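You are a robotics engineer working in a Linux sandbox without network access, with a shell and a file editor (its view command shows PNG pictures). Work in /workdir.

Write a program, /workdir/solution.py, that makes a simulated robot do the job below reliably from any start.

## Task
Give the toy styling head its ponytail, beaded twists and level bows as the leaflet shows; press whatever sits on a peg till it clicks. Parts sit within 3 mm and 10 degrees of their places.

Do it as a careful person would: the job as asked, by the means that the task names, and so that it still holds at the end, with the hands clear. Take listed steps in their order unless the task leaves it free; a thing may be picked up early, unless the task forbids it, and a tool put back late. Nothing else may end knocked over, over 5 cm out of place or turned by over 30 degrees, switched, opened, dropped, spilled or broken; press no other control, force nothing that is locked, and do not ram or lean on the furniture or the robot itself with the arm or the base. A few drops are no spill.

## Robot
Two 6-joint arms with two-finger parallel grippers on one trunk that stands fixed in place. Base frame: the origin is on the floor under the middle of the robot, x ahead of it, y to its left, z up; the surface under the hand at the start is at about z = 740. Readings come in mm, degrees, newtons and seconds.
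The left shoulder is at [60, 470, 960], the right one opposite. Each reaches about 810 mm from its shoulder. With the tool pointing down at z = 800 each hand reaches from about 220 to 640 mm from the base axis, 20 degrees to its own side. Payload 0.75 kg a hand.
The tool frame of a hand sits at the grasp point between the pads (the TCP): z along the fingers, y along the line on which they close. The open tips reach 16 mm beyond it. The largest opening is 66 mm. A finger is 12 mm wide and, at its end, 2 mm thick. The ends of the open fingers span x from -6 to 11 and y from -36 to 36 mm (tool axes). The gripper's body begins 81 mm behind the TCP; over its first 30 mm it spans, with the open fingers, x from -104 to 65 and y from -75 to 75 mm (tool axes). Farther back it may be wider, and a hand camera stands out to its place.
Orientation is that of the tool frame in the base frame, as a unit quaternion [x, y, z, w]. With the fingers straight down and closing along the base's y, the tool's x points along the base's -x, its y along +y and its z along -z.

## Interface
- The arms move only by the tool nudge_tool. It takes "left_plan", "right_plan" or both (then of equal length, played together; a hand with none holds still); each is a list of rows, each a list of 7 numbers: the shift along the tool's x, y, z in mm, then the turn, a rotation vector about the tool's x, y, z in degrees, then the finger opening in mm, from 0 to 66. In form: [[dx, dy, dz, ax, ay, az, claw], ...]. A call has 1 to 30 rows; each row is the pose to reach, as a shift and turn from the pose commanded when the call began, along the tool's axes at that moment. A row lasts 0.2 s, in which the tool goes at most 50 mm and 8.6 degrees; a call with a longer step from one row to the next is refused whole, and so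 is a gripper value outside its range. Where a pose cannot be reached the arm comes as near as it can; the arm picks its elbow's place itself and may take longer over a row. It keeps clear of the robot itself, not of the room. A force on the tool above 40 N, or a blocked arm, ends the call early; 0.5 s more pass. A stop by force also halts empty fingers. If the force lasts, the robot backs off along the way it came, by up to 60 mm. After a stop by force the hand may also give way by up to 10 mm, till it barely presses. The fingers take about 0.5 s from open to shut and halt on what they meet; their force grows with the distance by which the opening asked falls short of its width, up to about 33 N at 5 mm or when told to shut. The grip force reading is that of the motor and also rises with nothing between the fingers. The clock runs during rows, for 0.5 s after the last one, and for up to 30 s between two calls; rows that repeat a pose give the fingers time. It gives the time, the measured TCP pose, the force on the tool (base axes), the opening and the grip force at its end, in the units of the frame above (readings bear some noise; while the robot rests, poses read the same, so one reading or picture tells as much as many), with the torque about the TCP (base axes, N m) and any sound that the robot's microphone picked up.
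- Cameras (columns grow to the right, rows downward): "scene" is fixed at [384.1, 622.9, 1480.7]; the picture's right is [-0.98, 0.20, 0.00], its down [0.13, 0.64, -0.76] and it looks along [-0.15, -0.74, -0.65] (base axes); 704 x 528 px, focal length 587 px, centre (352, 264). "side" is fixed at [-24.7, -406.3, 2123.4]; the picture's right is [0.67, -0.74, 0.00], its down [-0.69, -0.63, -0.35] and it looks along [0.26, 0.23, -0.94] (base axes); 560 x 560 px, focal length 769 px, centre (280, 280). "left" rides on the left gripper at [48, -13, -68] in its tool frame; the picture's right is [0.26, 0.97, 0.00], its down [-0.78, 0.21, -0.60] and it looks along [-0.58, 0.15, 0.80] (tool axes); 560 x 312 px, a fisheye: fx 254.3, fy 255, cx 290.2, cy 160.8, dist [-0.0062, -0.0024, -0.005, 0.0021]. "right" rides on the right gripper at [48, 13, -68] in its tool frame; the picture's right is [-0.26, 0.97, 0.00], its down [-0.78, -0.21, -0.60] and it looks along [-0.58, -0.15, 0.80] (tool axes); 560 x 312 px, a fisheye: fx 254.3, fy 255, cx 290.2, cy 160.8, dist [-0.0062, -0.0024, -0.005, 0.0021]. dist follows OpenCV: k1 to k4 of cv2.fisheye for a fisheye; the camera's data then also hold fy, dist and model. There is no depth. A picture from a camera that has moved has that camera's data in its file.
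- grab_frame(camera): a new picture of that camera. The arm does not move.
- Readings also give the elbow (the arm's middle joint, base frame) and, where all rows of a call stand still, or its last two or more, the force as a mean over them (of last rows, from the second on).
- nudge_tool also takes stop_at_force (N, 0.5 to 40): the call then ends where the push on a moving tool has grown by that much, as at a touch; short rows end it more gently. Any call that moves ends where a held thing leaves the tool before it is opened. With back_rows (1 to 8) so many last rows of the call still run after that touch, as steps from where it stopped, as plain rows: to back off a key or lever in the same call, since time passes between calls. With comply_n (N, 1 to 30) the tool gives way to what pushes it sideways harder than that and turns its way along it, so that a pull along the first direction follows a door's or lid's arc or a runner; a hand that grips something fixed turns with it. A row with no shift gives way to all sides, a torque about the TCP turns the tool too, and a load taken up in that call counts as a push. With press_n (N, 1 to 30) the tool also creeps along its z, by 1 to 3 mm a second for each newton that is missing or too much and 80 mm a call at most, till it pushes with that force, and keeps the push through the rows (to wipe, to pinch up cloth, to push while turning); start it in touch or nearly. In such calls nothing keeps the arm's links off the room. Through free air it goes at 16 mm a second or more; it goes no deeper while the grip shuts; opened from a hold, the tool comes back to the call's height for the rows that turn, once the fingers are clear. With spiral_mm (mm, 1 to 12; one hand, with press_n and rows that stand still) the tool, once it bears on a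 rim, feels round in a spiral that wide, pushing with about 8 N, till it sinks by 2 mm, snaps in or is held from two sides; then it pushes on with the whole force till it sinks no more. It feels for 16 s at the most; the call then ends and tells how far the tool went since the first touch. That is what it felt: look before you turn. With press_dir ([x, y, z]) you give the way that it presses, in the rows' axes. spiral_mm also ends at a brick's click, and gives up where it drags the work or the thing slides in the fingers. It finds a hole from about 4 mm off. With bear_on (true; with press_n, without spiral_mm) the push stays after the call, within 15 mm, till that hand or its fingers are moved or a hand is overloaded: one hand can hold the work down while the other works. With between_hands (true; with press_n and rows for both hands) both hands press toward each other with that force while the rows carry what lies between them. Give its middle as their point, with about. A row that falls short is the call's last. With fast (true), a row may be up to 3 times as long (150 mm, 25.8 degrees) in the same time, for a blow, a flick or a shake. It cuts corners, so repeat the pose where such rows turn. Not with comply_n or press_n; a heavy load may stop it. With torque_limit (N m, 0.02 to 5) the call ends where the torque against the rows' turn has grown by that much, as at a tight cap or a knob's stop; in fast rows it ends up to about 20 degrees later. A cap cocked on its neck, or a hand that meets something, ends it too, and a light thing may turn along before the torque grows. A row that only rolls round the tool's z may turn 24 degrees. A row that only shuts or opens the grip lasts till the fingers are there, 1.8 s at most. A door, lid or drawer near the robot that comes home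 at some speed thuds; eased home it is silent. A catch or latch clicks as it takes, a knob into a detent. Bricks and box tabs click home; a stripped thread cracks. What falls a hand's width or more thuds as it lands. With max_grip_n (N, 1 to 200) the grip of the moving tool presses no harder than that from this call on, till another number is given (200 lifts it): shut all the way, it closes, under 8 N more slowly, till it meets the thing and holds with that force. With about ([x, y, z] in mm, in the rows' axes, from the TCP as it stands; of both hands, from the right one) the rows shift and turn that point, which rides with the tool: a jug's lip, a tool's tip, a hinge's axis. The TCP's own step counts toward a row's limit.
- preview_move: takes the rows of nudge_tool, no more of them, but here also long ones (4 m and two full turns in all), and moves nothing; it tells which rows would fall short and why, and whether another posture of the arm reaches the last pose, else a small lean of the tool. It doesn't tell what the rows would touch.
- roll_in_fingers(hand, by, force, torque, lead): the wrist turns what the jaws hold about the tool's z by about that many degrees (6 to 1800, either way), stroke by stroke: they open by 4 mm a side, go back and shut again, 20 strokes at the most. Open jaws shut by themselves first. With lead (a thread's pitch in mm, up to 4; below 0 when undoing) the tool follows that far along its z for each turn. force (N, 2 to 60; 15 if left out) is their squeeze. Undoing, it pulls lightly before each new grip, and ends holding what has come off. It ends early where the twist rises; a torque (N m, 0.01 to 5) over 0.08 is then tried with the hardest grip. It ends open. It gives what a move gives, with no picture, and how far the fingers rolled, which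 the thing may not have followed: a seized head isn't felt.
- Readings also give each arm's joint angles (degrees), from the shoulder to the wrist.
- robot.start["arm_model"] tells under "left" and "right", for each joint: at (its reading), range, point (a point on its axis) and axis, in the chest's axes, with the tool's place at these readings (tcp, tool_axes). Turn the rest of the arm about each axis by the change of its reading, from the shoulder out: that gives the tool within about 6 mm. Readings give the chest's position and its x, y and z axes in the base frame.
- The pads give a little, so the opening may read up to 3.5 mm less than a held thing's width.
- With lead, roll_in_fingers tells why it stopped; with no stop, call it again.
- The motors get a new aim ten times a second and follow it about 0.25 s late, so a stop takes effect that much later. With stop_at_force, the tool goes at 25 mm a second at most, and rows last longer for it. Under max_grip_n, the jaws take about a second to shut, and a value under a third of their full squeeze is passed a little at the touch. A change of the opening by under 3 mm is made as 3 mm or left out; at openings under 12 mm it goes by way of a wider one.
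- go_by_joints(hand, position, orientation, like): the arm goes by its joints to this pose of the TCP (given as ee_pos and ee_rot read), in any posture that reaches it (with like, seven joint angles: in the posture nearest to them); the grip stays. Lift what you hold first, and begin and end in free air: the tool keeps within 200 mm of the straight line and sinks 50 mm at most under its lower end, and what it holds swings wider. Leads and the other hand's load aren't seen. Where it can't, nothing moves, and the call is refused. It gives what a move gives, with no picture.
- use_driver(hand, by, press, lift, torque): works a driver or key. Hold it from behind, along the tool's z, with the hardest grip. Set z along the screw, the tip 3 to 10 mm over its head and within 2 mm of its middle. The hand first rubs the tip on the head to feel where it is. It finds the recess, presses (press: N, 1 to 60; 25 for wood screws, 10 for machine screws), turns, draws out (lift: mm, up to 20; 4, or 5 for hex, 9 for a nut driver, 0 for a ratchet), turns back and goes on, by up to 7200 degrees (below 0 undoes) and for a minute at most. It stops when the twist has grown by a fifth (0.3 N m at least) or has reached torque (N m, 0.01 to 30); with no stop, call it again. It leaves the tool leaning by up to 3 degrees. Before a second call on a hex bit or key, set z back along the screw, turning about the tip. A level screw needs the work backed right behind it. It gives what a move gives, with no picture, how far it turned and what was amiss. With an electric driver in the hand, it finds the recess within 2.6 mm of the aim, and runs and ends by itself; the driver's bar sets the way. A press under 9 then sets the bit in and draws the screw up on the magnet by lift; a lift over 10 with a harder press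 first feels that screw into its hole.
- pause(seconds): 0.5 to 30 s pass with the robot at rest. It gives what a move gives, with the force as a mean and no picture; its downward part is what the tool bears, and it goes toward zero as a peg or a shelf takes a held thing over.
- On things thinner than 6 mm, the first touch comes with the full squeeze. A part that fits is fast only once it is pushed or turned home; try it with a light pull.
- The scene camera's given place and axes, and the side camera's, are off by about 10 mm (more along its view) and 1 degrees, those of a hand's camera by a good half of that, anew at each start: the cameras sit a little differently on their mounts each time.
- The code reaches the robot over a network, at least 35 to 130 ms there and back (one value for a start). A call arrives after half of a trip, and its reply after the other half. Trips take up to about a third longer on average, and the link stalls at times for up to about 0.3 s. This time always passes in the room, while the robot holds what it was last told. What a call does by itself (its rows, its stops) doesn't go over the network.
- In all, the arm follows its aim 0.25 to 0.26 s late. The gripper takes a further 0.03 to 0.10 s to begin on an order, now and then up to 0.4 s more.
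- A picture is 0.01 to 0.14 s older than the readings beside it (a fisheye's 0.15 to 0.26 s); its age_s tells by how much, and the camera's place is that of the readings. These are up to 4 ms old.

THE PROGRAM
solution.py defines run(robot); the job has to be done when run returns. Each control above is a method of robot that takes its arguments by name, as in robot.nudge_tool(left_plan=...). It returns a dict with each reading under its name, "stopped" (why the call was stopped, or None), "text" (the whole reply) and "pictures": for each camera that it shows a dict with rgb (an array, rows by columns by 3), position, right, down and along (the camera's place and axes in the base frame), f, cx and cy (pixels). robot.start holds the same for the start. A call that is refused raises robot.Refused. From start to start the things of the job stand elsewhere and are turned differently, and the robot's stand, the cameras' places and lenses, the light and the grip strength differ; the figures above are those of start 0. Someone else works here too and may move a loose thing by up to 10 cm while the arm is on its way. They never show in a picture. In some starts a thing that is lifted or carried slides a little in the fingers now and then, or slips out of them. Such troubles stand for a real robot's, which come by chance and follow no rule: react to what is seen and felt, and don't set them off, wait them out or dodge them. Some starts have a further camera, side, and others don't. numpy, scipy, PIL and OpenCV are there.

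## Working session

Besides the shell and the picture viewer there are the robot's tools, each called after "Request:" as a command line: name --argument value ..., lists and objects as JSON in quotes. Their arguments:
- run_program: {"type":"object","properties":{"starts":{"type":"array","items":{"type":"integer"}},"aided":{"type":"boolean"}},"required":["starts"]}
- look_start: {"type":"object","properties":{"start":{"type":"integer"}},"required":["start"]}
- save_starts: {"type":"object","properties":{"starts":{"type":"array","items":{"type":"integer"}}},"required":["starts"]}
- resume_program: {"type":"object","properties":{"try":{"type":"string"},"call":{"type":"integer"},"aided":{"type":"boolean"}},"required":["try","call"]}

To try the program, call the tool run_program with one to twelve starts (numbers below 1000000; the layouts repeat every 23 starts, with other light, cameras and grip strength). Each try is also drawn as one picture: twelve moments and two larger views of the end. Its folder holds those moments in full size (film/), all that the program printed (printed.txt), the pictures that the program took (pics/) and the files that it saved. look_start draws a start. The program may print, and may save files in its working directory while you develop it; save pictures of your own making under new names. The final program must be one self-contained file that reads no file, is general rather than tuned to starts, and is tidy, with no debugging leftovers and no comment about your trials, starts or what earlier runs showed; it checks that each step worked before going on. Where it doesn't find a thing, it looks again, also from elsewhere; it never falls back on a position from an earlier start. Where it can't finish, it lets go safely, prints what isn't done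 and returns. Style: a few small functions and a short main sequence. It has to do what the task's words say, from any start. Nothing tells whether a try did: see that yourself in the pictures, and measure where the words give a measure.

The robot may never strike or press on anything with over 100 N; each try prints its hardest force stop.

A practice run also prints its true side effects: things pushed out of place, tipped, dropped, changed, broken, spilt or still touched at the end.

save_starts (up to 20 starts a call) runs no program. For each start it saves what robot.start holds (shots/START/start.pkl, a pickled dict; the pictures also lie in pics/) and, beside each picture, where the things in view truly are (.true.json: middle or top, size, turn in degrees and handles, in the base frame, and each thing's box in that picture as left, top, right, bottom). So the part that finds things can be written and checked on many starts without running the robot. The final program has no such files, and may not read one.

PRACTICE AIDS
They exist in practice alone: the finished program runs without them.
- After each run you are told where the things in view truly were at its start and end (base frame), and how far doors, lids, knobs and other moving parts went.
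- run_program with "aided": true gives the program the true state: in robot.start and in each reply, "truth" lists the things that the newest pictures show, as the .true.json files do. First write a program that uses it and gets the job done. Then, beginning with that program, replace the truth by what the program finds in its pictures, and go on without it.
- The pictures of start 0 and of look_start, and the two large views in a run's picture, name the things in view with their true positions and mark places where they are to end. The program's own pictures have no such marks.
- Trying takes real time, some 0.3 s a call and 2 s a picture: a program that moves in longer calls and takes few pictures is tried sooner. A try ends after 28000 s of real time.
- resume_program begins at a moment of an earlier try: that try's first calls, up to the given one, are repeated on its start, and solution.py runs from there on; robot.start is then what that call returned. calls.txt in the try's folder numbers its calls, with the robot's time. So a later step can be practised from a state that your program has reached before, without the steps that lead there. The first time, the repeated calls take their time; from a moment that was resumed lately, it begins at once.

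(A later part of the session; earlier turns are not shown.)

```bash
cd /workdir && cat src/d_world.py
```

```text
# ---------------------------------------------------------------- what is where

SEEN = 0.45                     # the least fit of an outline that counts as a sighting
SURE = 0.85                     # and as one beyond doubt
MOVED = [25, 25, 0, 0, 0, 15]   # the doubt about a part that may have been moved on the mat
SLID = [3, 0.3, 3, 1, 8, 1]     # and about one that may have slid in the fingers


class Body:
    """A frame whose pose in its parent's frame (None: the room) is uncertain."""

    def __init__(self, name, parent=None, pose=np.eye(4)):
        self.name, self.parent, self.pose = name, parent, pose
        self.shape = SHAPES.get(name)
        self.pieces = self.shape.pieces if self.shape else []
        self.slot = None        # its six rows of the covariance
        self.known = False      # whether it is thought to be at its pose
        self.fit = None         # how well the last picture bore that out; None if it was not in view
        self.in_view = 0.0      # how much of its outline that picture could show

    def points(self):
        return np.concatenate([points for _, points in self.pieces])

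    def local(self):
        return self.pose, np.eye(6)

    def correct(self, change):
        self.pose = self.pose @ to_pose(change)

    def place(self):
        return self.local()[0] if self.parent is None else self.parent.place() @ self.local()[0]

    def sensitivity(self, size):
        """How the errors of all bodies move this one, in its own axes."""
        pose, own = self.local()
        rows = np.zeros((6, size)) if self.parent is None else adjoint(inv(pose)) @ self.parent.sensitivity(size)
        rows[:, self.slot] += own
        return rows


class Joints(Body):
    """An arm, whose joints stand at their readings plus unknown offsets."""

    def __init__(self, side):
        super().__init__('joints')
        self.side, self.reading, self.offsets = side, np.zeros(6), np.zeros(6)

    def local(self):
        q = self.reading + self.offsets
        return forward(self.side, q), jacobian(self.side, q)

    def correct(self, change):
        self.offsets = self.offsets + change


class World:
    """An iterated Kalman filter over all bodies."""

    def __init__(self):
        self.bodies, self.covariance = [], np.zeros((0, 0))
        self.things = [self.add(Body(name)) for name in ['head'] + [step.part for step in STEPS]]
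        self.head, *self.parts = self.things
        self.easel_votes = np.zeros(len(EASELS))

    def add(self, body, doubt=np.ones(6)):
        body.slot = slice(len(self.covariance), len(self.covariance) + 6)
        self.bodies.append(body)
        self.covariance = np.pad(self.covariance, (0, 6))
        self.loosen(body, doubt)
        return body

    def loosen(self, body, doubt, axes=np.eye(4)):
        """Adds doubt about three shifts and three turns; axes is the body's pose in the frame they refer to."""
        scale = np.kron(np.eye(2), axes[:3, :3].T) * doubt
        self.covariance[body.slot, body.slot] += scale @ scale.T

    def fade(self, body, share):
        self.covariance[body.slot] *= share
        self.covariance[:, body.slot] *= share

    def put(self, body, parent, pose, doubt):
        """Starts a body afresh; the doubt is along the parent's axes."""
        body.parent, body.pose, body.known = parent, pose, True
        self.fade(body, 0)
        self.loosen(body, doubt, pose)

    def lose(self, part):
        part.parent, part.known = None, False

    def missing(self):
        return [body for body in self.things if not body.known]

    def held(self, holder):
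        """The parts that this body carries; those of None lie loose on the mat."""
        return [part for part in self.parts if part.known and part.parent is holder]

    def easel(self):
        return self.head.pose @ EASELS[self.easel_votes.argmax()]

    def vote_for_easel(self, camera, picture):
        """Credits each place of the easel at which the lower rim of the sheet would part white from mat."""
        rims = [np.r_[corners([0], np.arange(-200, 201, 16), [inset]),
                      corners([0], (inset - 210, 210 - inset), (6, 14, 22, 30))] for inset in (3, -3)]
        inside, outside = (picture.project(apply(inv(camera.place()) @ self.head.pose @ EASELS, rim)) for rim in rims)
        edge = sample(picture.maps['white'], inside) * sample(picture.maps['mat'], outside)
        self.easel_votes += (edge * picture.shows(inside)).sum(1)

    def view(self, camera, picture, bodies):
        """The visible outlines of these (body, pose) pairs and of the hand's fingers, and what the fingers hide."""
        hidden, rear = np.zeros((2, *picture.size[::-1]), np.uint8)
        eye = inv(camera.place())
        tips = outlines_at(picture, eye, [(finger, finger.place()) for finger in camera.fingers])
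        for _, o in tips:
            fill(hidden, o, 1)
            if not o.colour:
                fill(rear, o, 1)
        hidden, outlines = cv2.dilate(hidden, np.ones((3, 3))), {}
        for pairs, mask in (([(finger, o) for finger, o in tips if o.colour], cv2.dilate(rear, np.ones((7, 7)))),
                            (outlines_at(picture, eye, bodies), hidden)):
            for (body, _), o in zip(pairs, visible_parts(picture, [o for _, o in pairs], mask)):
                if o.colour and len(o.pixels) >= 3:
                    outlines.setdefault(body, []).append(o)
        return outlines, hidden

    def observe(self, camera, picture, movable=None):
        """Corrects all poses by one picture. movable is a body that may have shifted, and its doubt if so."""
        size = len(self.covariance)
        spread, moved = self.covariance, np.zeros(size)
        for reach in (5, 3, 2):
            outlines, _ = self.view(camera, picture, [(b, b.place()) for b in self.things if b.known])
            eye, eye_rows, evidence = inv(camera.place()), camera.sensitivity(size), []
            for body in self.bodies:
                body.fit = None
                if count(outlines.get(body, [])) < 8 or (body in camera.fingers and self.held(camera.parent)):
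                    continue
                seen_at = eye @ body.place()
                whole = outline_of(picture, None, apply(seen_at, body.points()))
                body.in_view = count(outlines[body]) / len(whole.pixels) if whole else 0
                rows = body.sensitivity(size) - adjoint(inv(seen_at)) @ eye_rows
                middle = np.concatenate([o.points for o in outlines[body]]).mean(0, keepdims=True)
                drift = np.concatenate([edge_slopes(picture, seen_at, middle, n[None]) for n in np.eye(2)]) @ rows
                offset, body.fit = best_shift(picture, outlines[body], drift @ spread @ drift.T)
                if movable and body is movable[0] and reach == 5:
                    offset = self.follow(*movable, picture, outlines[body], drift, offset)
                if body.fit > (0.8 if body in camera.fingers else 0.3 if body.parent else SEEN):
                    evidence += [(rows, *e) for o in outlines[body]
                                 for e in edge_evidence(picture, seen_at, o, offset, reach)]
            change, spread = solve(evidence, inv(self.covariance), moved, reach)
            moved += change
            for body in self.bodies:
                body.correct(change[body.slot])
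        self.covariance = (spread + spread.T) / 2

    def follow(self, body, doubt, picture, outlines, drift, offset):
        """Looks farther afield for a body, and lets it go there if it fits clearly better."""
        before = self.covariance.copy()
        self.loosen(body, doubt, body.pose)
        farther, fit = best_shift(picture, outlines, drift @ self.covariance @ drift.T)
        if fit > body.fit + 0.08 and (fit > SURE or not body.parent):
            body.fit = fit
            return farther
        self.covariance = before
        return offset

    def fit_at(self, camera, picture, part, place):
        outlines = self.view(camera, picture, [(part, place)])[0].get(part, [])
        return best_shift(picture, outlines, 25 * np.eye(2))[1] if count(outlines) > 20 else 0

    def swivel(self, camera, picture, part):
        """Lets a held part turn about the line between the fingers if it fits clearly better so."""
        if self.fit_at(camera, picture, part, part.place()) < 0.6:
            poses = shift(2.7, 0, 10) @ turn('y', np.arange(-60, 61, 6)) @ shift(-2.7, 0, -10) @ part.pose
            fits = [self.fit_at(camera, picture, part, place) for place in part.parent.place() @ poses]
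            if max(fits) > SURE:
                print('   swivel', round(max(fits), 2), 6 * np.argmax(fits) - 60)  # DEV
                self.put(part, part.parent, poses[np.argmax(fits)], SLID)

    def rethink(self, camera, picture, part):
        """Lets a lying part rest in another way, or end for end, if it fits clearly better so. Tells whether it did."""
        spot = key_centre(part, part.pose)
        yaw = np.arctan2(part.pose[1, 2], part.pose[0, 2]) / RAD
        poses = [(resting(part, rest, spot, yaw + end), margin)
                 for rest in [part.shape.rest] + part.shape.other_rests for end, margin in ((0, 0.08), (180, 0.3))]
        fit, pose = max(((self.fit_at(camera, picture, part, pose) - margin, pose) for pose, margin in poses
                         if pose[:3, 2] @ part.pose[:3, 2] < np.cos(5 * RAD)), key=lambda guess: guess[0])
        better = fit > self.fit_at(camera, picture, part, part.pose)
        if better: print('   rethink', round(self.fit_at(camera, picture, part, part.pose), 2), round(fit, 2), pose[2, 2].round(2), int(better) * '!')  # DEV
        if better:
            self.put(part, None, frame(pose[:3, 3], pose[:3, 2], part.pose[:3, 0]), [3, 3, 0.2, 0.2, 0.2, 8])
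        return better

    def discover(self, camera, picture):
        """Looks anew for what is missing, and for loose parts that fit badly. Tells whether it found any."""
        if not self.head.known:
            return self.find(camera, picture, self.head)
        doubtful = [p for p in self.held(None) if p.fit is not None and p.fit < SURE and p.in_view > 0.75]
        for part in doubtful:
            part.known = part.fit > SEEN or norm((part.pose - camera.place())[:3, 3]) > 330
        wanted = sorted(self.missing() + [p for p in doubtful if p.known], key=lambda part: not part.shape.lies)
        return any([self.find(camera, picture, part) for part in wanted])

    def find(self, camera, picture, body):
        _, hidden = self.view(camera, picture, [])
        seen = [(b, b.place()) for b in self.things if b.known and b is not body and (b.fit or 0) > SEEN]
        explained = np.zeros_like(hidden)
        for _, o in outlines_at(picture, inv(camera.place()), seen):
            fill(explained, o, 1)
        patches = blobs(picture, body.pieces[0][0], hidden, morph(explained, cv2.MORPH_DILATE, 5))
        guesses = [guess_pose(picture, camera.place(), hidden, body, pixel, area) for pixel, area in patches]
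        for fit, pose in sorted(filter(None, guesses), key=lambda guess: -guess[0]):
            rivals = [p for p in self.held(None) if p is not body and overlap(p, body, pose)]
            if body.known and (fit < body.fit + 0.1 or (body.fit > SEEN and norm((pose - body.pose)[:3, 3]) > 60)):
                continue
            if not all((body.shape.lies and not rival.shape.lies)
                       or (rival.shape.lies == body.shape.lies and fit > (rival.fit or 1) + 0.1) for rival in rivals):
                continue
            if self.on_mat(camera, picture, body, pose):
                for rival in rivals:
                    rival.known = False
                self.put(body, None, pose,
                         [12, 12, 0.2, 0.2, 0.2, 8 if body.shape.lies or not body.shape.round else 0.1])
                return True
        return False

    def on_mat(self, camera, picture, body, pose):
        """Whether a body at this pose would stand clear of the head, with the mat round it."""
        fixed = [(b, b.place()) for b in self.things if b.known and (b.parent or b not in self.parts)]
        alone, among = (self.view(camera, picture, others + [(body, pose)])[0].get(body, []) for others in ([], fixed))
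        if count(among) <= 0.7 * count(alone):
            return False
        around = np.concatenate([o.pixels + (o.probe + 2) * o.normals for o in among])
        return sample(picture.maps['mat'], around[None]).mean() > (0.3 if body is self.head else 0.6)


def outlines_at(picture, eye, bodies):
    pairs = [(body, outline_of(picture, c, apply(eye @ pose, p))) for body, pose in bodies for c, p in body.pieces]
    return [(body, o) for body, o in pairs if o]


def key_centre(body, pose):
    """The middle of the piece by whose colour a body is looked for."""
    key = apply(pose, body.pieces[0][1])
    return (key.min(0) + key.max(0)) / 2


def resting(body, rest, spot, yaw):
    return shift(*spot[:2], TABLE) @ turn('z', yaw) @ shift(*-key_centre(body, rest)[:2]) @ rest


def guess_pose(picture, eye, hidden, body, pixel, area):
    """How well the body, at rest on the table, can explain a patch of its colour, and at what pose; or None."""
    drop = TABLE + key_centre(body, body.shape.rest)[2] - eye[2, 3]

    def behind(pixel, yaw):
        ray = eye[:3, :3] @ picture.ray(pixel)
        return resting(body, body.shape.rest, eye[:3, 3] + ray * drop / min(ray[2], -0.1), yaw)

    pose = behind(pixel, 0)
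    whole = outline_of(picture, None, apply(inv(eye) @ pose, body.pieces[0][1]))
    if not (whole and 150 < pose[0, 3] < 720 and abs(pose[1, 3]) < 560):
        return None
    expected = cv2.contourArea(whole.pixels.astype(np.float32))
    if not 0.45 < area / expected < (4.5 if body.name in ('bow', 'white bead') else 1.7):
        return None
    best = 0, 0, 0, 0
    for yaw in range(0, 360, 10) if body.shape.lies else range(0, 180, 15) if body.name == 'bow' else [0]:
        outlines = [outline_of(picture, c, apply(inv(eye) @ behind(pixel, yaw), p)) for c, p in body.pieces if c]
        if all(outlines):
            clear = share_in_view(picture, outlines, hidden)
            outlines = [o for o in visible_parts(picture, outlines, hidden) if len(o.pixels)]
            if count([o for o in outlines if o.colour == 'hair' or not body.shape.lies]) >= 8:
                offset, fit = best_shift(picture, outlines, np.eye(2) * max(area, expected) / 150)
                best = max(best, (fit * clear, clear, yaw, offset), key=lambda guess: guess[0])
    fit, clear, yaw, offset = best
    return (fit, behind(pixel + offset, yaw)) if fit > 0.55 and clear > 0.75 + 0.15 * body.shape.lies else None


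def share_in_view(picture, outlines, hidden):
    pixels = np.concatenate([o.pixels for o in outlines])
    return (picture.shows(pixels) & (sample(hidden, pixels[None])[0] == 0)).mean()


def spheres_of(body, pose):
    spheres = np.array(body.shape.spheres, float)
    return np.c_[apply(pose, spheres[:, :3]), spheres[:, 3]]


def overlap(body, other, other_pose):
    a, b = spheres_of(body, body.place())[:, None], spheres_of(other, other_pose)
    return (norm(a[..., :3] - b[:, :3], axis=-1) < 0.8 * (a[..., 3] + b[:, 3])).any()


def edge_slopes(picture, seen_at, points, normals):
    """How far these points move along these normals of the picture when their body shifts or turns."""
    push = np.einsum('ni,nij->nj', normals, picture.slope(points)) @ seen_at[:3, :3]
    return np.c_[push, RAD * np.cross(apply(inv(seen_at), points), push)]


def edge_evidence(picture, seen_at, outline, offset, reach):
    """The edges found along an outline, with the errors they share: a swelling and a shift of the whole piece."""
    misses, found = find_edges(picture, outline, offset, reach)
    if found.sum() < 3:
        return []
    o = outline.only(found)
    shared = 0.15 + 0.1 * picture.focal[0] / norm(o.points, axis=1).mean() + 0.002 * len(outline.pixels)
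    return [(edge_slopes(picture, seen_at, o.points, o.normals), misses[found],
             np.c_[np.full(len(o.pixels), 1.5), o.normals] * shared)]


def solve(evidence, prior, moved, reach):
    """The change of all poses that best fits the edges, paying little heed to stray ones, and its covariance."""
    change = None
    for tolerance in (None, reach / 2, reach / 3, reach / 3):
        information, pull = prior.copy(), -prior @ moved
        for rows, slopes, misses, shared in evidence:
            weights = np.full(len(misses), min(4.0, 120 / len(misses)))
            if tolerance:
                weights /= 1 + ((misses - slopes @ (rows @ change)) / tolerance) ** 2
            terms = np.c_[slopes, misses, shared]
            sums = terms.T @ (terms * weights[:, None])
            sums = sums[:7, :7] - sums[:7, 7:] @ inv(np.eye(3) + sums[7:, 7:]) @ sums[7:, :7]
            information += rows.T @ sums[:6, :6] @ rows
            pull += rows.T @ sums[:6, 6]
        change = np.linalg.solve(information, pull)
    return change, inv(information)
```

```bash
cd /workdir && cat src/e_plan.py src/f_arm.py
```

```text
# ---------------------------------------------------------------- planning

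TILTS = {False: (-50, -44, -38, -28, -14, 0, 10, 20, 28, 36, 44),
         True: (-140, -130, -120, -105, -90, -82, -75, -60, -50, -40, -20, 0, 20, 50, 60, 75, 90, 105, 120, 135)}
HOVER = 45      # distance from which a part is looked at and taken
THIN = 5        # spheres this small stand for a strand or pin, which the open fingers have to miss
STANDOFF = 25   # distance from the tip of a pin at which a part is lined up
# The robot refuses to bring these spheres round its gripper any nearer to the edge (x, z) of its stand.
GUARD = np.array([(0, 52, -86, 38), (0, -52, -86, 38), (-93, 0, -113, 34), (-46, 0, -117, 40), (57, 0, -82, 19),
                  (0, 0, -152, 48), (0, 0, -197, 50), (0, 37, -49, 40), (0, -37, -49, 40),
                  (0, 34, 11, 17), (0, -34, 11, 17)], float)
STAND = (169, 829)


def obstacles(world, leave_out=()):
    """Spheres that fill the arms' bases, all things that have been seen, and the easel and wall behind the head."""
    spheres = [[(60, y, z, 90) for y in (-470, 470) for z in (860, 930)]]
    if world.head.known:
        easel = world.easel()
        sheet = apply(easel, corners([37], np.arange(-180, 181, 30), np.arange(0, 271, 30)))
        edges = apply(easel, np.r_[corners([11], (-210, 210), np.arange(0, 291, 15)),
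                                   corners([11], np.arange(-195, 196, 15), [288])])
        spheres += [[(*p, 40) for p in sheet], [(*p, 14) for p in edges], [(easel[0, 3] + 190 + 1e6, 0, TABLE, 1e6)]]
    spheres += [spheres_of(b, b.place()) for b in world.things if b.known and b not in leave_out]
    return np.concatenate(spheres)


def gripper_boxes(opening):
    """The gripper as boxes in the tool's frame: (low corner, high corner, the room it should be left)."""
    boxes = [((-22, -76, -102), (24, 76, -66), 3), ((-114, -24, -143), (22, 24, -92), 4),
             ((24, -26, -96), (67, 26, -68), 3), ((-48, -48, -230), (48, 48, -138), 4)]
    for x0, x1, thickness, z0, z1, room in ((-2.5, 8, 3.5, 12, 16, 0), (-4.5, 10, 5.7, 6, 12, 0),
                                            (-7.5, 12.5, 10.7, -6, 6, 0), (-13, 16, 17.5, -22, -6, 0),
                                            (-18, 24, 25, -34, -22, 1), (-23, 30, 36, -70, -34, 1)):
        boxes += [((x0, opening / 2, z0), (x1, opening / 2 + thickness, z1), room),
                  ((x0, -opening / 2 - thickness, z0), (x1, -opening / 2, z1), room)]
    return boxes


def fingertip_height(tools, opening):
    reach = opening / 2 + 2
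    return apply(tools, corners((-2.5, 8), (-reach, reach), [16]))[..., 2].min(-1) - TABLE


def box_clearance(frames, boxes, spheres):
    """For each frame, how far its boxes stay from all spheres, up to 30 mm."""
    centres = apply(inv(frames), spheres[:, :3])
    lows, highs, _ = zip(*boxes)
    near = norm(np.clip(centres, np.min(lows, 0), np.max(highs, 0)) - centres, axis=-1) < spheres[:, 3] + 35
    gaps, centres = np.full(near.shape, 30.0), centres[near]
    gaps[near] = np.min([norm(np.clip(centres, low, high) - centres, axis=-1) - room for low, high, room in boxes], 0) \
        - np.broadcast_to(spheres[:, 3], near.shape)[near]
    return gaps.min(-1, initial=30)


def off_stand(tools):
    return (norm(np.maximum(apply(tools, GUARD[:, :3])[..., ::2] - STAND, 0), axis=-1) - GUARD[:, 3]).min(-1)


def clearance(side, q, boxes, spheres):
    """How far the gripper and the forearm stay from all spheres, and how far the gripper stays over the table."""
    frames = links(side, q)
    room = np.min([box_clearance(frames[-1], boxes, spheres), off_stand(frames[-1]) - 9,
                   box_clearance(frames[2], [((-35, -35, 0), (35, 35, 330), 5)], spheres)], 0)
    heights = [apply(frames[-1], corners(*zip(low, high)))[..., 2].min(-1) - extra for low, high, extra in boxes]
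    return room, np.min(heights, 0) - TABLE


def strain(q):
    """How awkward a posture is: infinite beyond the joints' range, large with a straight elbow or wrist."""
    _, lean, elbow, twist, wrist, roll = np.moveaxis(q, -1, 0)
    margin = (np.minimum(q - LOWEST, HIGHEST - q) / [4, 1.2, 5, 4, 2, 4]).min(-1)
    cost = (3 * ramp(lean, 62, 69) ** 2 + 3 * ramp(elbow, 70, 32) ** 2 + (twist / 120) ** 2
            + 2 * ramp(wrist, 40, 15) ** 2 + (roll / 300) ** 2 + 6 * ramp(margin, 1, 0))
    return np.where(margin > 0, cost, np.inf)


def stroke_costs(side, strokes, boxes, spheres):
    """The cost of each stroke, a row of tool poses: infinite where it is out of reach or runs into something."""
    q = inverse(side, strokes)
    costs = strain(q).max(-1)
    fine = np.isfinite(costs)
    if fine.any():
        room, height = clearance(side, q[fine], boxes, spheres)
        room, height = room.min(-1), height.min(-1)
        cramp = 9 * ramp(room, 8, -3) ** 2 + 30 * ramp(room, -3, -8) + 2 * ramp(height, 0.5, -1)
        costs[fine] += np.where((room > -8) & (height > -1), cramp, np.inf)
    return costs


def grasp(hold, tilt, skew=0.0, pad=PAD[3]):
    """The tool's pose in a part's frame, with the hold at this point of the pads.

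    The tilt leans the tool from the part's axis, so that the camera comes nearer to that axis.
    A skew is undone by the part itself as the fingers close on it.
    """
    return hold.place @ turn('x', skew) @ turn('y', 180 + tilt) @ shift(pad[..., 0] - 2.7, 0, pad[..., 1] - 16)


def grips(shape):
    return [(number, hold, tilt) for number, hold in enumerate(shape.holds) for tilt in TILTS[shape.lies]]


def spins(shape, step=15):
    return turn('z', np.arange(0, 360, step if shape.round else 180))


def backed_off(tools):
    return tools[..., None, :, :] @ shift(z=-np.array([0, HOVER / 2, HOVER]))


def fitting_costs(side, seats, step, held, hold, spheres):
    """The cost of lowering a part, held so, onto each of the seats, pressing it and leaving it there.

    A press aims the soft shoulder well ahead, and that aim too has to keep off the robot's stand.
    """
    home = seats @ inv(held)
    down = seats[:, None] @ shift(z=np.array([step.travel + STANDOFF, step.travel / 2])) @ inv(held)
    costs = stroke_costs(side, np.concatenate([down, backed_off(home)], 1), gripper_boxes(hold.opening), spheres)
    aim = inverse(side, home) + [0, 2.5, 0, 0, 0, 0]
    aim[:, 0] += np.clip(side * np.cross(seats[:, :3, 2], seats[:, :3, 3] - shoulder(side))[:, 2] / 38, -6, 6)
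    return costs + 6 * step.clicks * ramp(off_stand(forward(side, aim)), 12, -12)


class Take(NamedTuple):
    cost: float
    hand: str
    hold: Hold
    tool: np.ndarray    # the tool's pose in the part's frame as the fingers close
    spin: np.ndarray    # the turn of the hold about the part's axis


def takes(part, pose, spheres, thorough=False, failed=()):
    """For each hand, hold and tilt, the best way to take a part that rests at this pose, shunning failed tool poses."""
    best, turns, own = {}, spins(part.shape, 6 if thorough else 15), spheres_of(part, pose)
    for number, hold, tilt in grips(part.shape):
        skews, boxes = np.unique(np.linspace(-hold.skew, hold.skew, 7) * thorough), gripper_boxes(hold.opening)
        tools = pose @ turns[:, None, None] @ grasp(hold, tilt, skews[:, None], hold.pads)
        height = fingertip_height(tools, hold.opening)
        pad_costs = 4 * ramp(np.arange(len(hold.pads)), 2, 13) ** 2 + 2 * ramp(height, 1.5, 0) ** 0.5
        pad_costs = np.where(height > 0, pad_costs, np.inf)
        spin, skew = np.nonzero((height > 0).any(-1) & (tools[..., 0, 2, 2] < -0.55))
        tools = tools[spin, skew, pad_costs[spin, skew].argmin(-1)]
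        extra = pad_costs[spin, skew].min(-1) + abs(skews[skew]) / 12 + (not hold.firm)
        extra += 15 * ramp(box_clearance(tools, boxes, own[own[:, 3] <= THIN]), 0.5, -2.5)
        extra += sum(3 * (norm((tools - tool)[:, :3] * [1, 1, 1, 0.015], axis=(1, 2)) < 0.5) for tool in failed)
        for hand, side in SIDES.items() if len(tools) else []:
            costs = stroke_costs(side, backed_off(tools), boxes, spheres) + extra
            k = costs.argmin()
            best[hand, number, tilt] = Take(costs[k], hand, hold, inv(pose) @ tools[k], turns[spin[k]])
    return best


def seat_costs(world, part, carrier, step):
    """For each hand, firm hold and tilt, how well a part can be brought to its seat."""
    shape, costs = part.shape, {}
    seats, spheres = carrier.place() @ step.seat @ spins(shape), obstacles(world, [part] + stack(world, carrier))
    for (hand, side), (number, hold, tilt) in product(SIDES.items(), grips(shape)):
        if hold.firm:
            lean = ((tilt - 50) / 90) ** 2 if shape.lies else ((tilt - 28) / 35) ** 2
            held = inv(grasp(hold, tilt))
            costs[hand, number, tilt] = fitting_costs(side, seats, step, held, hold, spheres).min() + lean
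    return costs


def stack(world, carrier):
    """The parts on the same pin as a part that goes onto this carrier."""
    return [part for part in world.parts if carrier is not world.head and carrier in (part, part.parent)]


def best_take(options, onward):
    """The take that costs least together with what comes after it."""
    return min((take._replace(cost=take.cost + onward.get(key, np.inf)) for key, take in options.items()),
               key=lambda take: take.cost)


def free_spots(world, part):
    """Poses on the mat, well clear of all else, where a part can be put down to be taken anew."""
    spheres, shape, head = obstacles(world, [part]), part.shape, world.head.pose[:2, 3]
    spheres = spheres[spheres[:, 2] < TABLE + 220]
    spots = [head + (x, y) for x in range(-200, 41, 30) for y in range(-260, 261, 30)
             if (norm(spheres[:, :2] - head - (x, y), axis=1) - spheres[:, 3]).min() > (45 if shape.lies else 32)]
    spots.sort(key=lambda spot: norm(spot - (310, 0.3 * part.pose[1, 3])))
    yaws = range(0, 360, 45) if shape.lies else [0] if shape.round else range(0, 180, 45)
    return [shift(x, y, TABLE) @ turn('z', yaw) @ shape.rest for x, y in spots[:36:3] for yaw in yaws]


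def plan_carry(world, part, carrier, step, failed=()):
    """How to take a part, and the spot on the mat where it has to be put down on its way, if any."""
    spheres = obstacles(world, [part])
    sources, seats = takes(part, part.pose, spheres, False, failed), seat_costs(world, part, carrier, step)
    if best_take(sources, seats).cost > 3:
        sources = takes(part, part.pose, spheres, True, failed)
    best = best_take(sources, seats), None
    for spot in free_spots(world, part):
        if best[0].cost <= min(take.cost for take in sources.values()) + min(seats.values()) + 4.5:
            break
        between = takes(part, spot, spheres)
        onward = best_take(between, seats).cost + 3
        take = best_take(sources, {key: down.cost + onward for key, down in between.items()})
        if take.cost < best[0].cost:
            best = take, spot
    return best


def route(side, start, goal, boxes, spheres):
    """The least clearance on the way from start to goal, and its postures: straight, else with the arm raised."""
    routes = []
    for rise, fold in product((0, 6, 12, 20, 30, 42), (0, 1, -0.5)):
        lift = np.array([0, -rise, fold * rise, 0, 0, 0])
        stops = np.array([start, start + lift, goal + lift, goal])
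        if rise and ((stops[1:3, 1:3] < [-90, 20]).any() or (stops[1:3, 2] > 170).any()):
            continue
        q = np.concatenate([np.linspace(a, b, 2 + int(abs(b - a).max() / 2)) for a, b in zip(stops, stops[1:])])
        at = forward(side, q)[:, :3, 3]
        wanted = np.minimum(0.3 * np.minimum(norm(at - at[0], axis=1), norm(at - at[-1], axis=1)), 25)
        room = np.minimum(*clearance(side, q, boxes, spheres))
        routes.append(((room - wanted).min(), room.min() - min(room[0], 0), stops))
        if routes[-1][0] > 0:
            break
    return max(routes, key=lambda r: r[0])[1:]
# ---------------------------------------------------------------- moving an arm

PARKED = np.array([10.0, -25, 105, 0, 95, 0])
WOBBLE = np.array([0.6, 0.6, 0.6, 0.12, 0.12, 0.12])    # what the joint offsets leave unexplained
SAG = np.array([0, 0.14, 0.15, 0.5, 0.35, 0])           # degrees for each N m of weight
GIVE = np.array([0.75, 0.22, 0.25, 0.7, 0.56, 3])       # degrees for each N m of push
PLAY = np.array([0.22, 0.1, 0.5, 0.2, 0.35, 0.2])       # how far a joint trails its aim
LOADED_PLAY = np.array([0, 0.08, 0, 0, 0, 0])           # and how much more for each N m


def joint_angles(reply, name):
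    """An arm's joint readings, refined by the reading of its tool's pose."""
    q = np.delete(reply[name + '_joint angles'], 2)
    pose = shift(*reply[name + '_ee_pos'])
    pose[:3, :3] = Rotation.from_quat(reply[name + '_ee_rot']).as_matrix()
    weights = np.array([8, 8, 8, 15, 15, 15])
    rows = np.r_[jacobian(SIDES[name], q) * weights[:, None], 25 * np.eye(6)]
    miss = np.r_[to_vector(inv(forward(SIDES[name], q)) @ pose) * weights, np.zeros(6)]
    return q + np.linalg.lstsq(rows, miss, rcond=None)[0]


class Hand:
    """One arm with its gripper and camera. Its soft joints are aimed ahead of where they are to go."""

    def __init__(self, robot, world, name):
        self.robot, self.world, self.name, self.side = robot, world, name, SIDES[name]
        self.joints = world.add(Joints(self.side), [1, 1, 1, 2.5, 2.5, 2.5])
        self.tool = world.add(Body('tool', self.joints), WOBBLE)
        self.camera = world.add(Body('camera', self.tool, camera_mount(self.side)), [5, 5, 6, 0.6, 0.6, 0.6])
        self.camera.fingers = [world.add(Body('finger', self.tool), np.full(6, 0.1)) for _ in range(2)]
        self.opening, self.way, self.learnt = 66, np.zeros(6), np.zeros((2, 6))
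        self.clicked = False
        self.read(robot.start)
        self.aim, self.aim_sure = self.q, False

    @property
    def q(self):
        return self.joints.reading

    @property
    def load(self):
        return next(iter(self.world.held(self.tool)), None)

    def read(self, reply):
        q = joint_angles(reply, self.name)
        share = np.exp(-(abs(q - self.q) @ [6, 6, 6, 2, 2, 1] + 1) / 200)
        self.world.fade(self.tool, share)
        self.world.loosen(self.tool, WOBBLE * np.sqrt(1 - share ** 2))
        self.tool.pose = to_pose(to_vector(self.tool.pose) * share)
        self.joints.reading, self.gap = q, reply[self.name + '_finger_gap']
        for finger, side in zip(self.camera.fingers, (1, -1)):
            finger.pieces = finger_pieces(self.gap, side)
        self.clicked |= any(sound in reply.get('text', '') for sound in ('snap', 'click'))
        self.force = np.array(reply[self.name + '_contact_force'])

    def nudge(self, rows):
        """Sends rows; tells whether they all ran. After a call that ends early the arm is aimed where it stands."""
        plan = [[*map(float, row), float(self.opening)] for row in rows]
        reply = self.robot.nudge_tool(**{self.name + '_plan': plan})
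        self.read(reply)
        ended_early = reply['stopped'] or 'out of reach' in reply['text']
        if ended_early:
            self.aim, self.aim_sure, self.way = self.q, False, np.zeros(6)
            self.regain_aim()
        if self.load and self.gap < 3:
            self.world.lose(self.load)
            raise Setback('the part slipped out of the fingers')
        return not ended_early

    def send(self, aims, pace=40):
        """Runs through these joint aims at so many mm a row; tells whether it got to the end."""
        rows = []
        for a, b in zip([self.aim] + aims, aims):
            probe = forward(self.side, np.linspace(a, b, 9))
            steps = np.array([to_vector(step) for step in inv(probe[:-1]) @ probe[1:]])
            length = max(norm(steps[:, :3], axis=1).max() / pace, norm(steps[:, 3:], axis=1).max() / 8)
            rows += list(np.linspace(a, b, 2 + int(8 * length))[1:])
        rows.append(aims[-1])
        for first in range(0, len(rows), 24):
            batch, start = rows[first:first + 24], inv(forward(self.side, self.aim))
            self.aim = batch[-1]
            if not self.nudge([to_vector(start @ forward(self.side, row)) for row in batch]):
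                return False
        return True

    def posture(self, tool):
        """The joint readings at which the tool truly has this pose."""
        return inverse(self.side, tool @ inv(self.tool.pose)) - self.joints.offsets

    def lead(self, q, way):
        """How far ahead of q the joints must be aimed to get there when they move this way."""
        load = gravity(self.side, q)
        return way * (PLAY + LOADED_PLAY * abs(load)) - SAG * load + np.where(way > 0, *self.learnt) * abs(way)

    def move(self, postures, pace=40, learn=True):
        """Goes through these postures, and in free air learns how far the joints trail."""
        aims, here = [], self.q
        for q in postures:
            self.way = np.where(abs(q - here) > 0.02, np.sign(q - here), self.way)
            aims.append(q + self.lead(q, self.way))
            here = q
        arrived = self.send(aims, pace)
        if learn and arrived and self.aim_sure:
            self.learnt += 0.4 * np.clip(here - self.q, -0.4, 0.4) * [self.way > 0, self.way < 0]
        return arrived

    def glide(self, *goals, pace=15, learn=True):
        """Takes the tool through these poses along straight lines."""
        poses = [self.tool.place()]
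        for goal in goals:
            start, change = poses[-1], to_vector(inv(poses[-1]) @ goal)
            poses += [start @ to_pose(change * share)
                      for share in np.linspace(0, 1, 2 + int(norm(change[:3]) / pace))[1:]]
        self.move(list(self.posture(np.array(poses[1:]))), pace, learn)

    def settle(self, goal, tolerance):
        """Brings the tool to a pose, if need be less exactly than asked; tells whether it came near."""
        for slack in (1, 1.3, 1.8, 2.7, 4.5):
            self.glide(goal)
            if norm((inv(goal) @ self.tool.place())[:3, 3] / tolerance) < slack:
                return True
        return False

    def back_off(self):
        self.glide(self.tool.place() @ shift(z=-HOVER), learn=False)

    def jump(self, q):
        """Goes to a posture by the joints, which also makes the aim known exactly."""
        aim = forward(self.side, q)
        self.read(self.robot.go_by_joints(hand=self.name, position=aim[:3, 3].tolist(),
                                          like=np.insert(q, 2, 0).tolist(),
                                          orientation=Rotation.from_matrix(aim[:3, :3]).as_quat().tolist()))
        self.aim, self.aim_sure = q, True

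    def regain_aim(self):
        with suppress(self.robot.Refused):
            if not self.aim_sure:
                self.jump(self.q + self.lead(self.q, self.way))

    def boxes(self):
        boxes = gripper_boxes(self.opening or self.gap)
        if self.load:
            points = apply(self.load.pose, self.load.points())
            boxes.append((points.min(0), points.max(0), 0))
        return boxes

    def travel(self, goal):
        """Goes to a posture round everything that is in the way."""
        for _ in range(2):
            self.regain_aim()
            offsets = self.joints.offsets
            room, stops = route(self.side, self.q + offsets, goal + offsets, self.boxes(),
                                obstacles(self.world, [self.load]))
            if room < -1: print('   route', room.round(1))  # DEV
            if room < -8:
                raise Setback('there is no clear way for the arm')
            if self.move(list(stops[1:] - offsets)):
                return
        raise Setback('the arm was stopped on its way')

    def grip(self, opening):
        self.opening = opening
        self.nudge(np.zeros((4, 6)))

    def press(self, force):
        """Pushes the held part along its axis for a moment."""
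        rows = adjoint(inv(self.load.pose)) @ jacobian(self.side, self.q)
        slack = self.q + self.lead(self.q, np.zeros(6))
        torque = -force * rows[2] / 1000 / RAD
        friction = self.q + self.lead(self.q, np.clip(2 * torque, -1, 1)) - slack
        self.send([slack + np.clip(GIVE * torque + 0.7 * friction, -6, 6)] * 3, 6)

    def relax(self):
        self.way = np.zeros(6)
        self.send([self.q + self.lead(self.q, self.way)], 8)

    def look(self, at=None):
        """Takes a picture and learns from it. The part held, or the loose part looked at, may have moved."""
        world, picture = self.world, Picture(self.robot.grab_frame(camera=self.name)['pictures'][self.name])
        if self.load and self.load.shape.lies:
            world.swivel(self.camera, picture, self.load)
        world.observe(self.camera, picture, (self.load, SLID) if self.load else (at, MOVED))
        if at and at.known and at.shape.lies and world.rethink(self.camera, picture, at):
            world.observe(self.camera, picture)
        if not self.load and world.discover(self.camera, picture):
            world.observe(self.camera, picture)
        if world.head.known:
            world.vote_for_easel(self.camera, picture)

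    def viewpoint(self, eye, target, roll=None):
        """The best posture from which the camera, near eye, looks at target; None if there is none."""
        cameras = frame(eye, np.subtract(target, eye), [1, 0.1, 0]) @ turn('z', np.arange(0, 360, 15))
        tools = cameras @ turn('x', -8) @ inv(self.camera.pose)
        q = self.posture(tools)
        costs = strain(q) + (abs(q[:, 5] - (self.q[5] if roll is None else roll)) / 60) ** 2
        room = np.minimum(*clearance(self.side, inverse(self.side, tools), self.boxes(), obstacles(self.world)))
        costs[room < 20] = np.inf
        return q[costs.argmin()] if np.isfinite(costs.min()) else None
```

```bash
cd /workdir && cat src/a_geom.py src/b_shapes.py
```

```text
"""Dress the toy styling head as its leaflet shows.

The hand cameras find the head and the parts by their outlines. One Kalman filter keeps their poses
together with the errors of the arms, so that a held part can be lined up with its pin by sight.
Poses are 4 x 4 matrices; lengths are in mm, angles in degrees.
"""
from contextlib import suppress
from itertools import product
from typing import NamedTuple

import cv2
import numpy as np
from scipy.spatial.transform import Rotation

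TABLE = 740.0
UP = np.array([0.0, 0.0, 1.0])
RAD = np.pi / 180
inv = np.linalg.inv
norm = np.linalg.norm


class Setback(Exception):
    """Something went wrong that another try may mend."""


class Stuck(Exception):
    """A step cannot be finished."""


# ---------------------------------------------------------------- poses

def unit(v):
    return np.asarray(v, float) / (norm(v, axis=-1, keepdims=True) + 1e-12)


def shift(x=0.0, y=0.0, z=0.0):
    poses = np.tile(np.eye(4), np.broadcast(x, y, z).shape + (1, 1))
    poses[..., 0, 3], poses[..., 1, 3], poses[..., 2, 3] = x, y, z
    return poses


def turn(axis, angle):
    j, k = {'x': (1, 2), 'y': (2, 0), 'z': (0, 1)}[axis]
    cos, sin = np.cos(np.radians(angle)), np.sin(np.radians(angle))
    poses = np.tile(np.eye(4), np.shape(angle) + (1, 1))
    poses[..., j, j], poses[..., j, k], poses[..., k, j], poses[..., k, k] = cos, -sin, sin, cos
    return poses


def frame(origin, z, x):
    """The pose at origin with this z axis, and its x axis as near to x as can be."""
    z = unit(z)
    y = unit(np.cross(z, x))
    return np.r_[np.c_[np.cross(y, z), y, z, origin], [[0, 0, 0, 1]]]


def to_pose(vector):
    pose = shift(*vector[:3])
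    pose[:3, :3] = Rotation.from_rotvec(vector[3:], degrees=True).as_matrix()
    return pose


def to_vector(pose):
    return np.r_[pose[:3, 3], Rotation.from_matrix(pose[:3, :3]).as_rotvec(degrees=True)]


def apply(pose, points):
    return points @ np.swapaxes(pose[..., :3, :3], -1, -2) + pose[..., None, :3, 3]


def adjoint(pose):
    """Carries a small shift and turn from the pose's own axes to those it is given in."""
    axes = pose[:3, :3]
    return np.block([[axes, RAD * np.cross(pose[:3, 3], axes.T).T], [np.zeros((3, 3)), axes]])


# ---------------------------------------------------------------- arm kinematics

SIDES = {'left': -1, 'right': 1}
LOWEST = np.array([-30, -60, 32, -168, 15, -170])
HIGHEST = np.array([120, 70.2, 165, 168, 121, 170])


def shoulder(side):
    return np.array([60, -470 * side, 960])


def links(side, q):
    """The frames after each joint, and that of the tool, for joint angles q."""
    q = np.moveaxis(q, -1, 0)
    frames = [shift(*shoulder(side)) @ turn('z', side * q[0])]
    for move in (turn('y', q[1]), shift(59.5, 0, 300) @ turn('y', q[2]), shift(z=300) @ turn('z', side * q[3]),
                 turn('y', q[4]), turn('z', side * q[5]), shift(z=199.7)):
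        frames.append(frames[-1] @ move)
    return frames


def forward(side, q):
    return links(side, q)[-1]


def jacobian(side, q):
    """How the tool moves, in its own axes, for a degree of each joint."""
    *frames, tool = links(side, q)
    return np.array([adjoint(inv(tool) @ link)[:, column] * sign for link, column, sign
                     in zip(frames, (5, 4, 4, 5, 4, 5), (side, 1, 1, side, 1, side))]).T


def inverse(side, tool):
    """Joint angles for a tool pose; the elbow is straight where the pose is out of reach."""
    x, y, z = np.moveaxis(tool[..., :3, 3] - 199.7 * tool[..., :3, 2] - shoulder(side), -1, 0)
    upper, crank = np.hypot(59.5, 300), np.arctan2(59.5, 300)
    bend = np.arccos(np.clip((x * x + y * y + z * z - upper ** 2 - 300 ** 2) / (600 * upper), -1, 1))
    lean = np.arctan2(np.hypot(x, y), z) - np.arctan2(300 * np.sin(bend), upper + 300 * np.cos(bend))
    swing = np.arctan2(y, x)
    wrist = turn('y', -(lean + bend) / RAD) @ turn('z', -swing / RAD) @ tool
    return np.stack([side * swing, lean - crank, bend + crank,
                     side * np.arctan2(wrist[..., 1, 2], wrist[..., 0, 2]),
                     np.arccos(np.clip(wrist[..., 2, 2], -1, 1)),
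                     side * np.arctan2(wrist[..., 2, 1], -wrist[..., 2, 0])], -1) / RAD


def gravity(side, q):
    """The torque of the arm's own weight on each joint, N m."""
    *frames, tool = links(side, q)
    masses = [(1, 0.9, frames[1] @ [30, 0, 150, 1]), (2, 0.9, frames[2] @ [0, 0, 150, 1]),
              (4, 0.3, tool @ [0, 0, -133, 1]), (5, 0.6, tool @ [-20, 0, -100, 1])]
    axes = [link[:3, column] * sign for link, column, sign
            in zip(frames, (2, 1, 1, 2, 1, 2), (side, 1, 1, side, 1, side))]
    return np.array([sum(mass * np.cross(UP, at[:3] - frames[j][:3, 3]) @ axes[j]
                         for link, mass, at in masses if link >= j) for j in range(6)]) * 9.81e-3
# ---------------------------------------------------------------- shapes

def corners(x, y, z):
    return np.array(list(product(x, y, z)), float)


def lathe(profile, sides=40):
    around = np.arange(sides) * 2 * np.pi / sides
    return np.concatenate([np.c_[r * np.cos(around), r * np.sin(around), np.full(sides, z)] for z, r in profile])


def drum(radius, bottom, top, edge=0.5, sides=40):
    arc = [(edge * (1 - np.sin(a)), radius - edge * (1 - np.cos(a))) for a in np.linspace(0, np.pi / 2, 4)]
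    return lathe([(bottom + z, r) for z, r in arc] + [(top - z, r) for z, r in arc], sides)


def ball(radius, height, sides=40):
    """A ball with its middle at this height, cut off at z = 0."""
    arc = np.linspace(-np.arcsin(min(height / radius, 1)), np.pi / 2, sides // 2 + 1)
    return lathe([(height + radius * np.sin(a), radius * np.cos(a)) for a in arc], sides)


# Points of the finger pads, best first: off their middle line, and back from their tips.
PAD = np.array([(0, 11), (0, 9), (0, 7), (0, 5.5), (1.5, 5), (-1.5, 5), (0, 4), (2.2, 4), (-2.2, 4),
                (0, 3), (3, 3), (-3, 3), (3.5, 2), (-3.5, 2)])


class Hold(NamedTuple):
    """A place where the fingers can close on a part, along the y axis of this frame."""
    place: np.ndarray
    width: float
    opening: float          # of the fingers before they close
    skew: float             # how far askew they may close
    firm: bool = True       # whether the part can be pressed home so, or only be moved
    pads: np.ndarray = PAD  # where on the fingers it may come to lie


class Shape(NamedTuple):
    """A part, with its origin at the mouth of its hole and z along the hole."""
    pieces: list                    # convex pieces: (colour, points)
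    spheres: list                   # the room it takes up: (x, y, z, radius)
    holds: list = []
    rest: np.ndarray = np.eye(4)    # how it lies on the mat
    round: bool = True              # whether any turn about z is as good as another
    ball: bool = False              # whether the fingers fail to set it square as they close
    other_rests: list = []

    @property
    def lies(self):
        return self.rest[2, 2] < 0.5


def upright_holds(height, width):
    return [Hold(shift(z=height), width, width + 12, 8), Hold(shift(z=height), width, width + 6, 21, False)]


def bead(colour):
    """The side of a white bead takes on the colour of the mat, so its lit top is looked for as well."""
    top = [('lit', lathe([(14.1, 9.7), (15, 8.8), (15.3, 7.6)]))] if colour == 'white' else []
    return Shape(top + [(colour, drum(10, 0, 15.3, 2.4))], [(0, 0, 7.6, 11)], upright_holds(8.5, 20))


def bobble(colour):
    return Shape([(colour, ball(12.06, 9.4))], [(0, 0, 9.4, 12)], upright_holds(9.4, 24), ball=True)


def hoop(colour, radius, height, edge):
    spheres = [(*p, height / 2 + 1) for p in lathe([(height / 2, radius - height / 2)], 8)]
    return Shape([(colour, drum(radius, 0, height, edge))], spheres, upright_holds(height / 2 + 1, 2 * radius))


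def twist(colour):
    pieces = [(colour, drum(10.2, 0, 18.2, 1.7)), ('hair', drum(3.9, 18.2, 50.2)), ('white', drum(2.56, 50.2, 59.8))]
    spheres = [(0, 0, 9, 12)] + [(0, 0, z, 5) for z in (24, 32, 40, 48, 56)]
    holds = [Hold(shift(z=10.5), 20.4, 32, 15), Hold(shift(z=9), 20.4, 34, 57, False)]
    holds += [Hold(shift(z=z), 7.8, 30, 51, False) for z in (34, 46)] + [Hold(shift(z=35), 7.8, 15, 12, False)]
    level, on_its_tip = shift(-20, 0, 10.2) @ turn('y', 90), shift(-20, 0, 13.1) @ turn('y', 100.2)
    return Shape(pieces, spheres, holds, level, other_rests=[on_its_tip])


def stem():
    """Besides across, it can be held end to end: with its pin, or with the fingertips short of that."""
    pieces = [('hair', drum(9.7, 0, 40.2, 3.9)), ('hair', drum(13, 0, 4.7)), ('white', drum(2.5, 40.2, 47.6))]
    spheres = [(0, 0, 6, 14), (0, 0, 20, 11), (0, 0, 32, 11), (0, 0, 44, 3)]
    holds = [Hold(shift(z=18), 19.4, 32, 15), Hold(shift(z=29), 19.4, 32, 15), Hold(shift(z=27), 19.4, 42, 45, False),
             Hold(shift(z=23.8) @ turn('x', 90), 47.6, 58, 15, False),
             Hold(shift(z=20.1) @ turn('x', 90), 40.2, 51, 24, False, np.array([(0, -3)]))]
    return Shape(pieces, spheres, holds, shift(-20, 0, 12.95) @ turn('y', 95))


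def bow():
    wing = np.concatenate([drum(3.6, 0, 12, 1, 16) + [x, y, 0]
                           for x, y in ((4.9, 15.4), (-4.9, 15.4), (0.5, 5), (-0.5, 5))])
    pieces = [('green', drum(6.3, 0, 15.4, 1.5)), ('green', wing), ('green', wing * [1, -1, 1])]
    holds = ([Hold(shift(z=7), 38, 50, 0)]
             + [Hold(shift(z=7) @ turn('z', spin), 17, 36, 12, False) for spin in (60, 90, 120)])
    return Shape(pieces, [(0, y, 7, 9) for y in (-12, 0, 12)], holds, round=False)


def peg(x, z, azimuth, elevation, distance):
    """The seat of a peg on the head: z along the pin, y level."""
    return shift(x, 0, z) @ turn('z', azimuth) @ turn('y', 90 - elevation) @ shift(z=distance)


CROWN = shift(0.4, 0, 163.2)
PINK_PEG, BLUE_PEG = (peg(1.6, 105.7, azimuth, 40.5, 56.7) for azimuth in (80.9, -80.9))
LEFT_PEG, RIGHT_PEG = (peg(-5.7, 103, azimuth, 33.9, 56.45) for azimuth in (141.9, -141.9))


def styling_head():
    """The head, with its origin on the table and its face toward -x."""
    pieces = [('hair', (ball(1, 1, 64) - UP) * [61.6, 56.7, 64.5] + [0.5, 0, 96.1]),
              ('lilac', drum(67.3, -4, 11, 4, 64)), (None, drum(22, 10, 60))]
    spheres = [(0, 0, 96, 61.5), (0, 0, 25, 30), (-58, 0, 80, 10)] + [(*p, 9) for p in lathe([(4, 59)], 24)]
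    for side in (1, -1):
        pieces += [(None, ball(14, 88, 12) + [0, 50 * side, 0]), (None, drum(14, 0, 5, sides=8) + [0, 68 * side, 0])]
        spheres += [(0, 50 * side, 88, 14), (0, 72 * side, 0, 12)]
    for colour, seat, radius in (('hair', CROWN, 11.9), ('pink', PINK_PEG, 8.9), ('blue', BLUE_PEG, 8.9),
                                 ('green', LEFT_PEG, 6.9), ('green', RIGHT_PEG, 6.9)):
        pieces += [(colour, apply(seat, drum(radius, -3.8, 0))), (colour, apply(seat, drum(2.9, 0, 8.2, 0.8)))]
        spheres.append((*(seat @ [0, 0, 3, 1])[:3], 6))
    return Shape(pieces, spheres, rest=shift(z=0.8), round=False)


SHAPES = {'head': styling_head(), 'stem': stem(), 'bow': bow(),
          'scrunchie': hoop('pink', 22.5, 14.6, 5.6), 'ring': hoop('yellow', 16.65, 12, 3.2),
          'puff': Shape([('hair', ball(27, 20))], [(0, 0, 20, 27)], upright_holds(20, 54), ball=True),
          'pink twist': twist('pink'), 'blue twist': twist('blue'),
          'white bead': bead('white'), 'purple bead': bead('purple'),
          'pink bobble': bobble('pink'), 'blue bobble': bobble('blue')}


class Step(NamedTuple):
    part: str
    onto: str
    seat: np.ndarray    # the part's place on what carries it
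    travel: float       # from the tip of the pin down to the seat
    clicks: bool


STEPS = [Step('stem', 'head', CROWN, 8.2, True),
         Step('scrunchie', 'stem', shift(z=4.7), 42.9, False),
         Step('ring', 'stem', shift(z=19.3), 28.3, False),
         Step('puff', 'stem', shift(z=40.2), 7.4, True),
         Step('pink twist', 'head', PINK_PEG, 8.2, True),
         Step('blue twist', 'head', BLUE_PEG, 8.2, True),
         Step('white bead', 'pink twist', shift(z=18.2), 41.6, False),
         Step('white bead', 'blue twist', shift(z=18.2), 41.6, False),
         Step('purple bead', 'pink twist', shift(z=33.5), 26.3, False),
         Step('purple bead', 'blue twist', shift(z=33.5), 26.3, False),
         Step('pink bobble', 'pink twist', shift(z=52), 8.2, True),
         Step('blue bobble', 'blue twist', shift(z=52), 8.2, True),
         Step('bow', 'head', LEFT_PEG, 8.2, True),
         Step('bow', 'head', RIGHT_PEG, 8.2, True)]


# Places behind the head where the foot of the leaflet's easel may stand, and how its sheet leans back from there.
EASELS = np.array([shift(x, y) @ turn('z', yaw) @ turn('y', 28.5)
                   for x, y, yaw in product(range(115, 190, 3), range(-150, -90, 6), range(-4, 5))])


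def finger_pieces(gap, side):
    """A finger in the tool's frame: the tip, whose outline is exact, and what hides the view behind it."""
    tip = np.r_[corners((-2.22, 7.62), (-0.13, 1.77), [16]), corners((-14.65, 15.11), (3.13, 16.53), [-20])]
    rear = [np.r_[corners((-9.5, 15.5), (-0.6, 17), [-16]), corners((-19, 10), (-0.6, 14), [-62])],
            np.r_[corners((5, 15.5), (6, 17), [-16]), corners((5, 24), (12, 32), [-50])],
            apply(shift(17, 0, -56) @ turn('x', -90), lathe([(5.5, 11.5), (32, 11.5)], 12))]
    return [(colour, (points + [0, gap / 2, 0]) * [1, side, 1])
            for colour, points in [('dark', tip)] + [(None, points) for points in rear]]


def camera_mount(side):
    return frame([47, 12 * side, -67.5], [-0.5768, -0.153 * side, 0.8024], [-0.2565 * side, 0.9665, 0])
```

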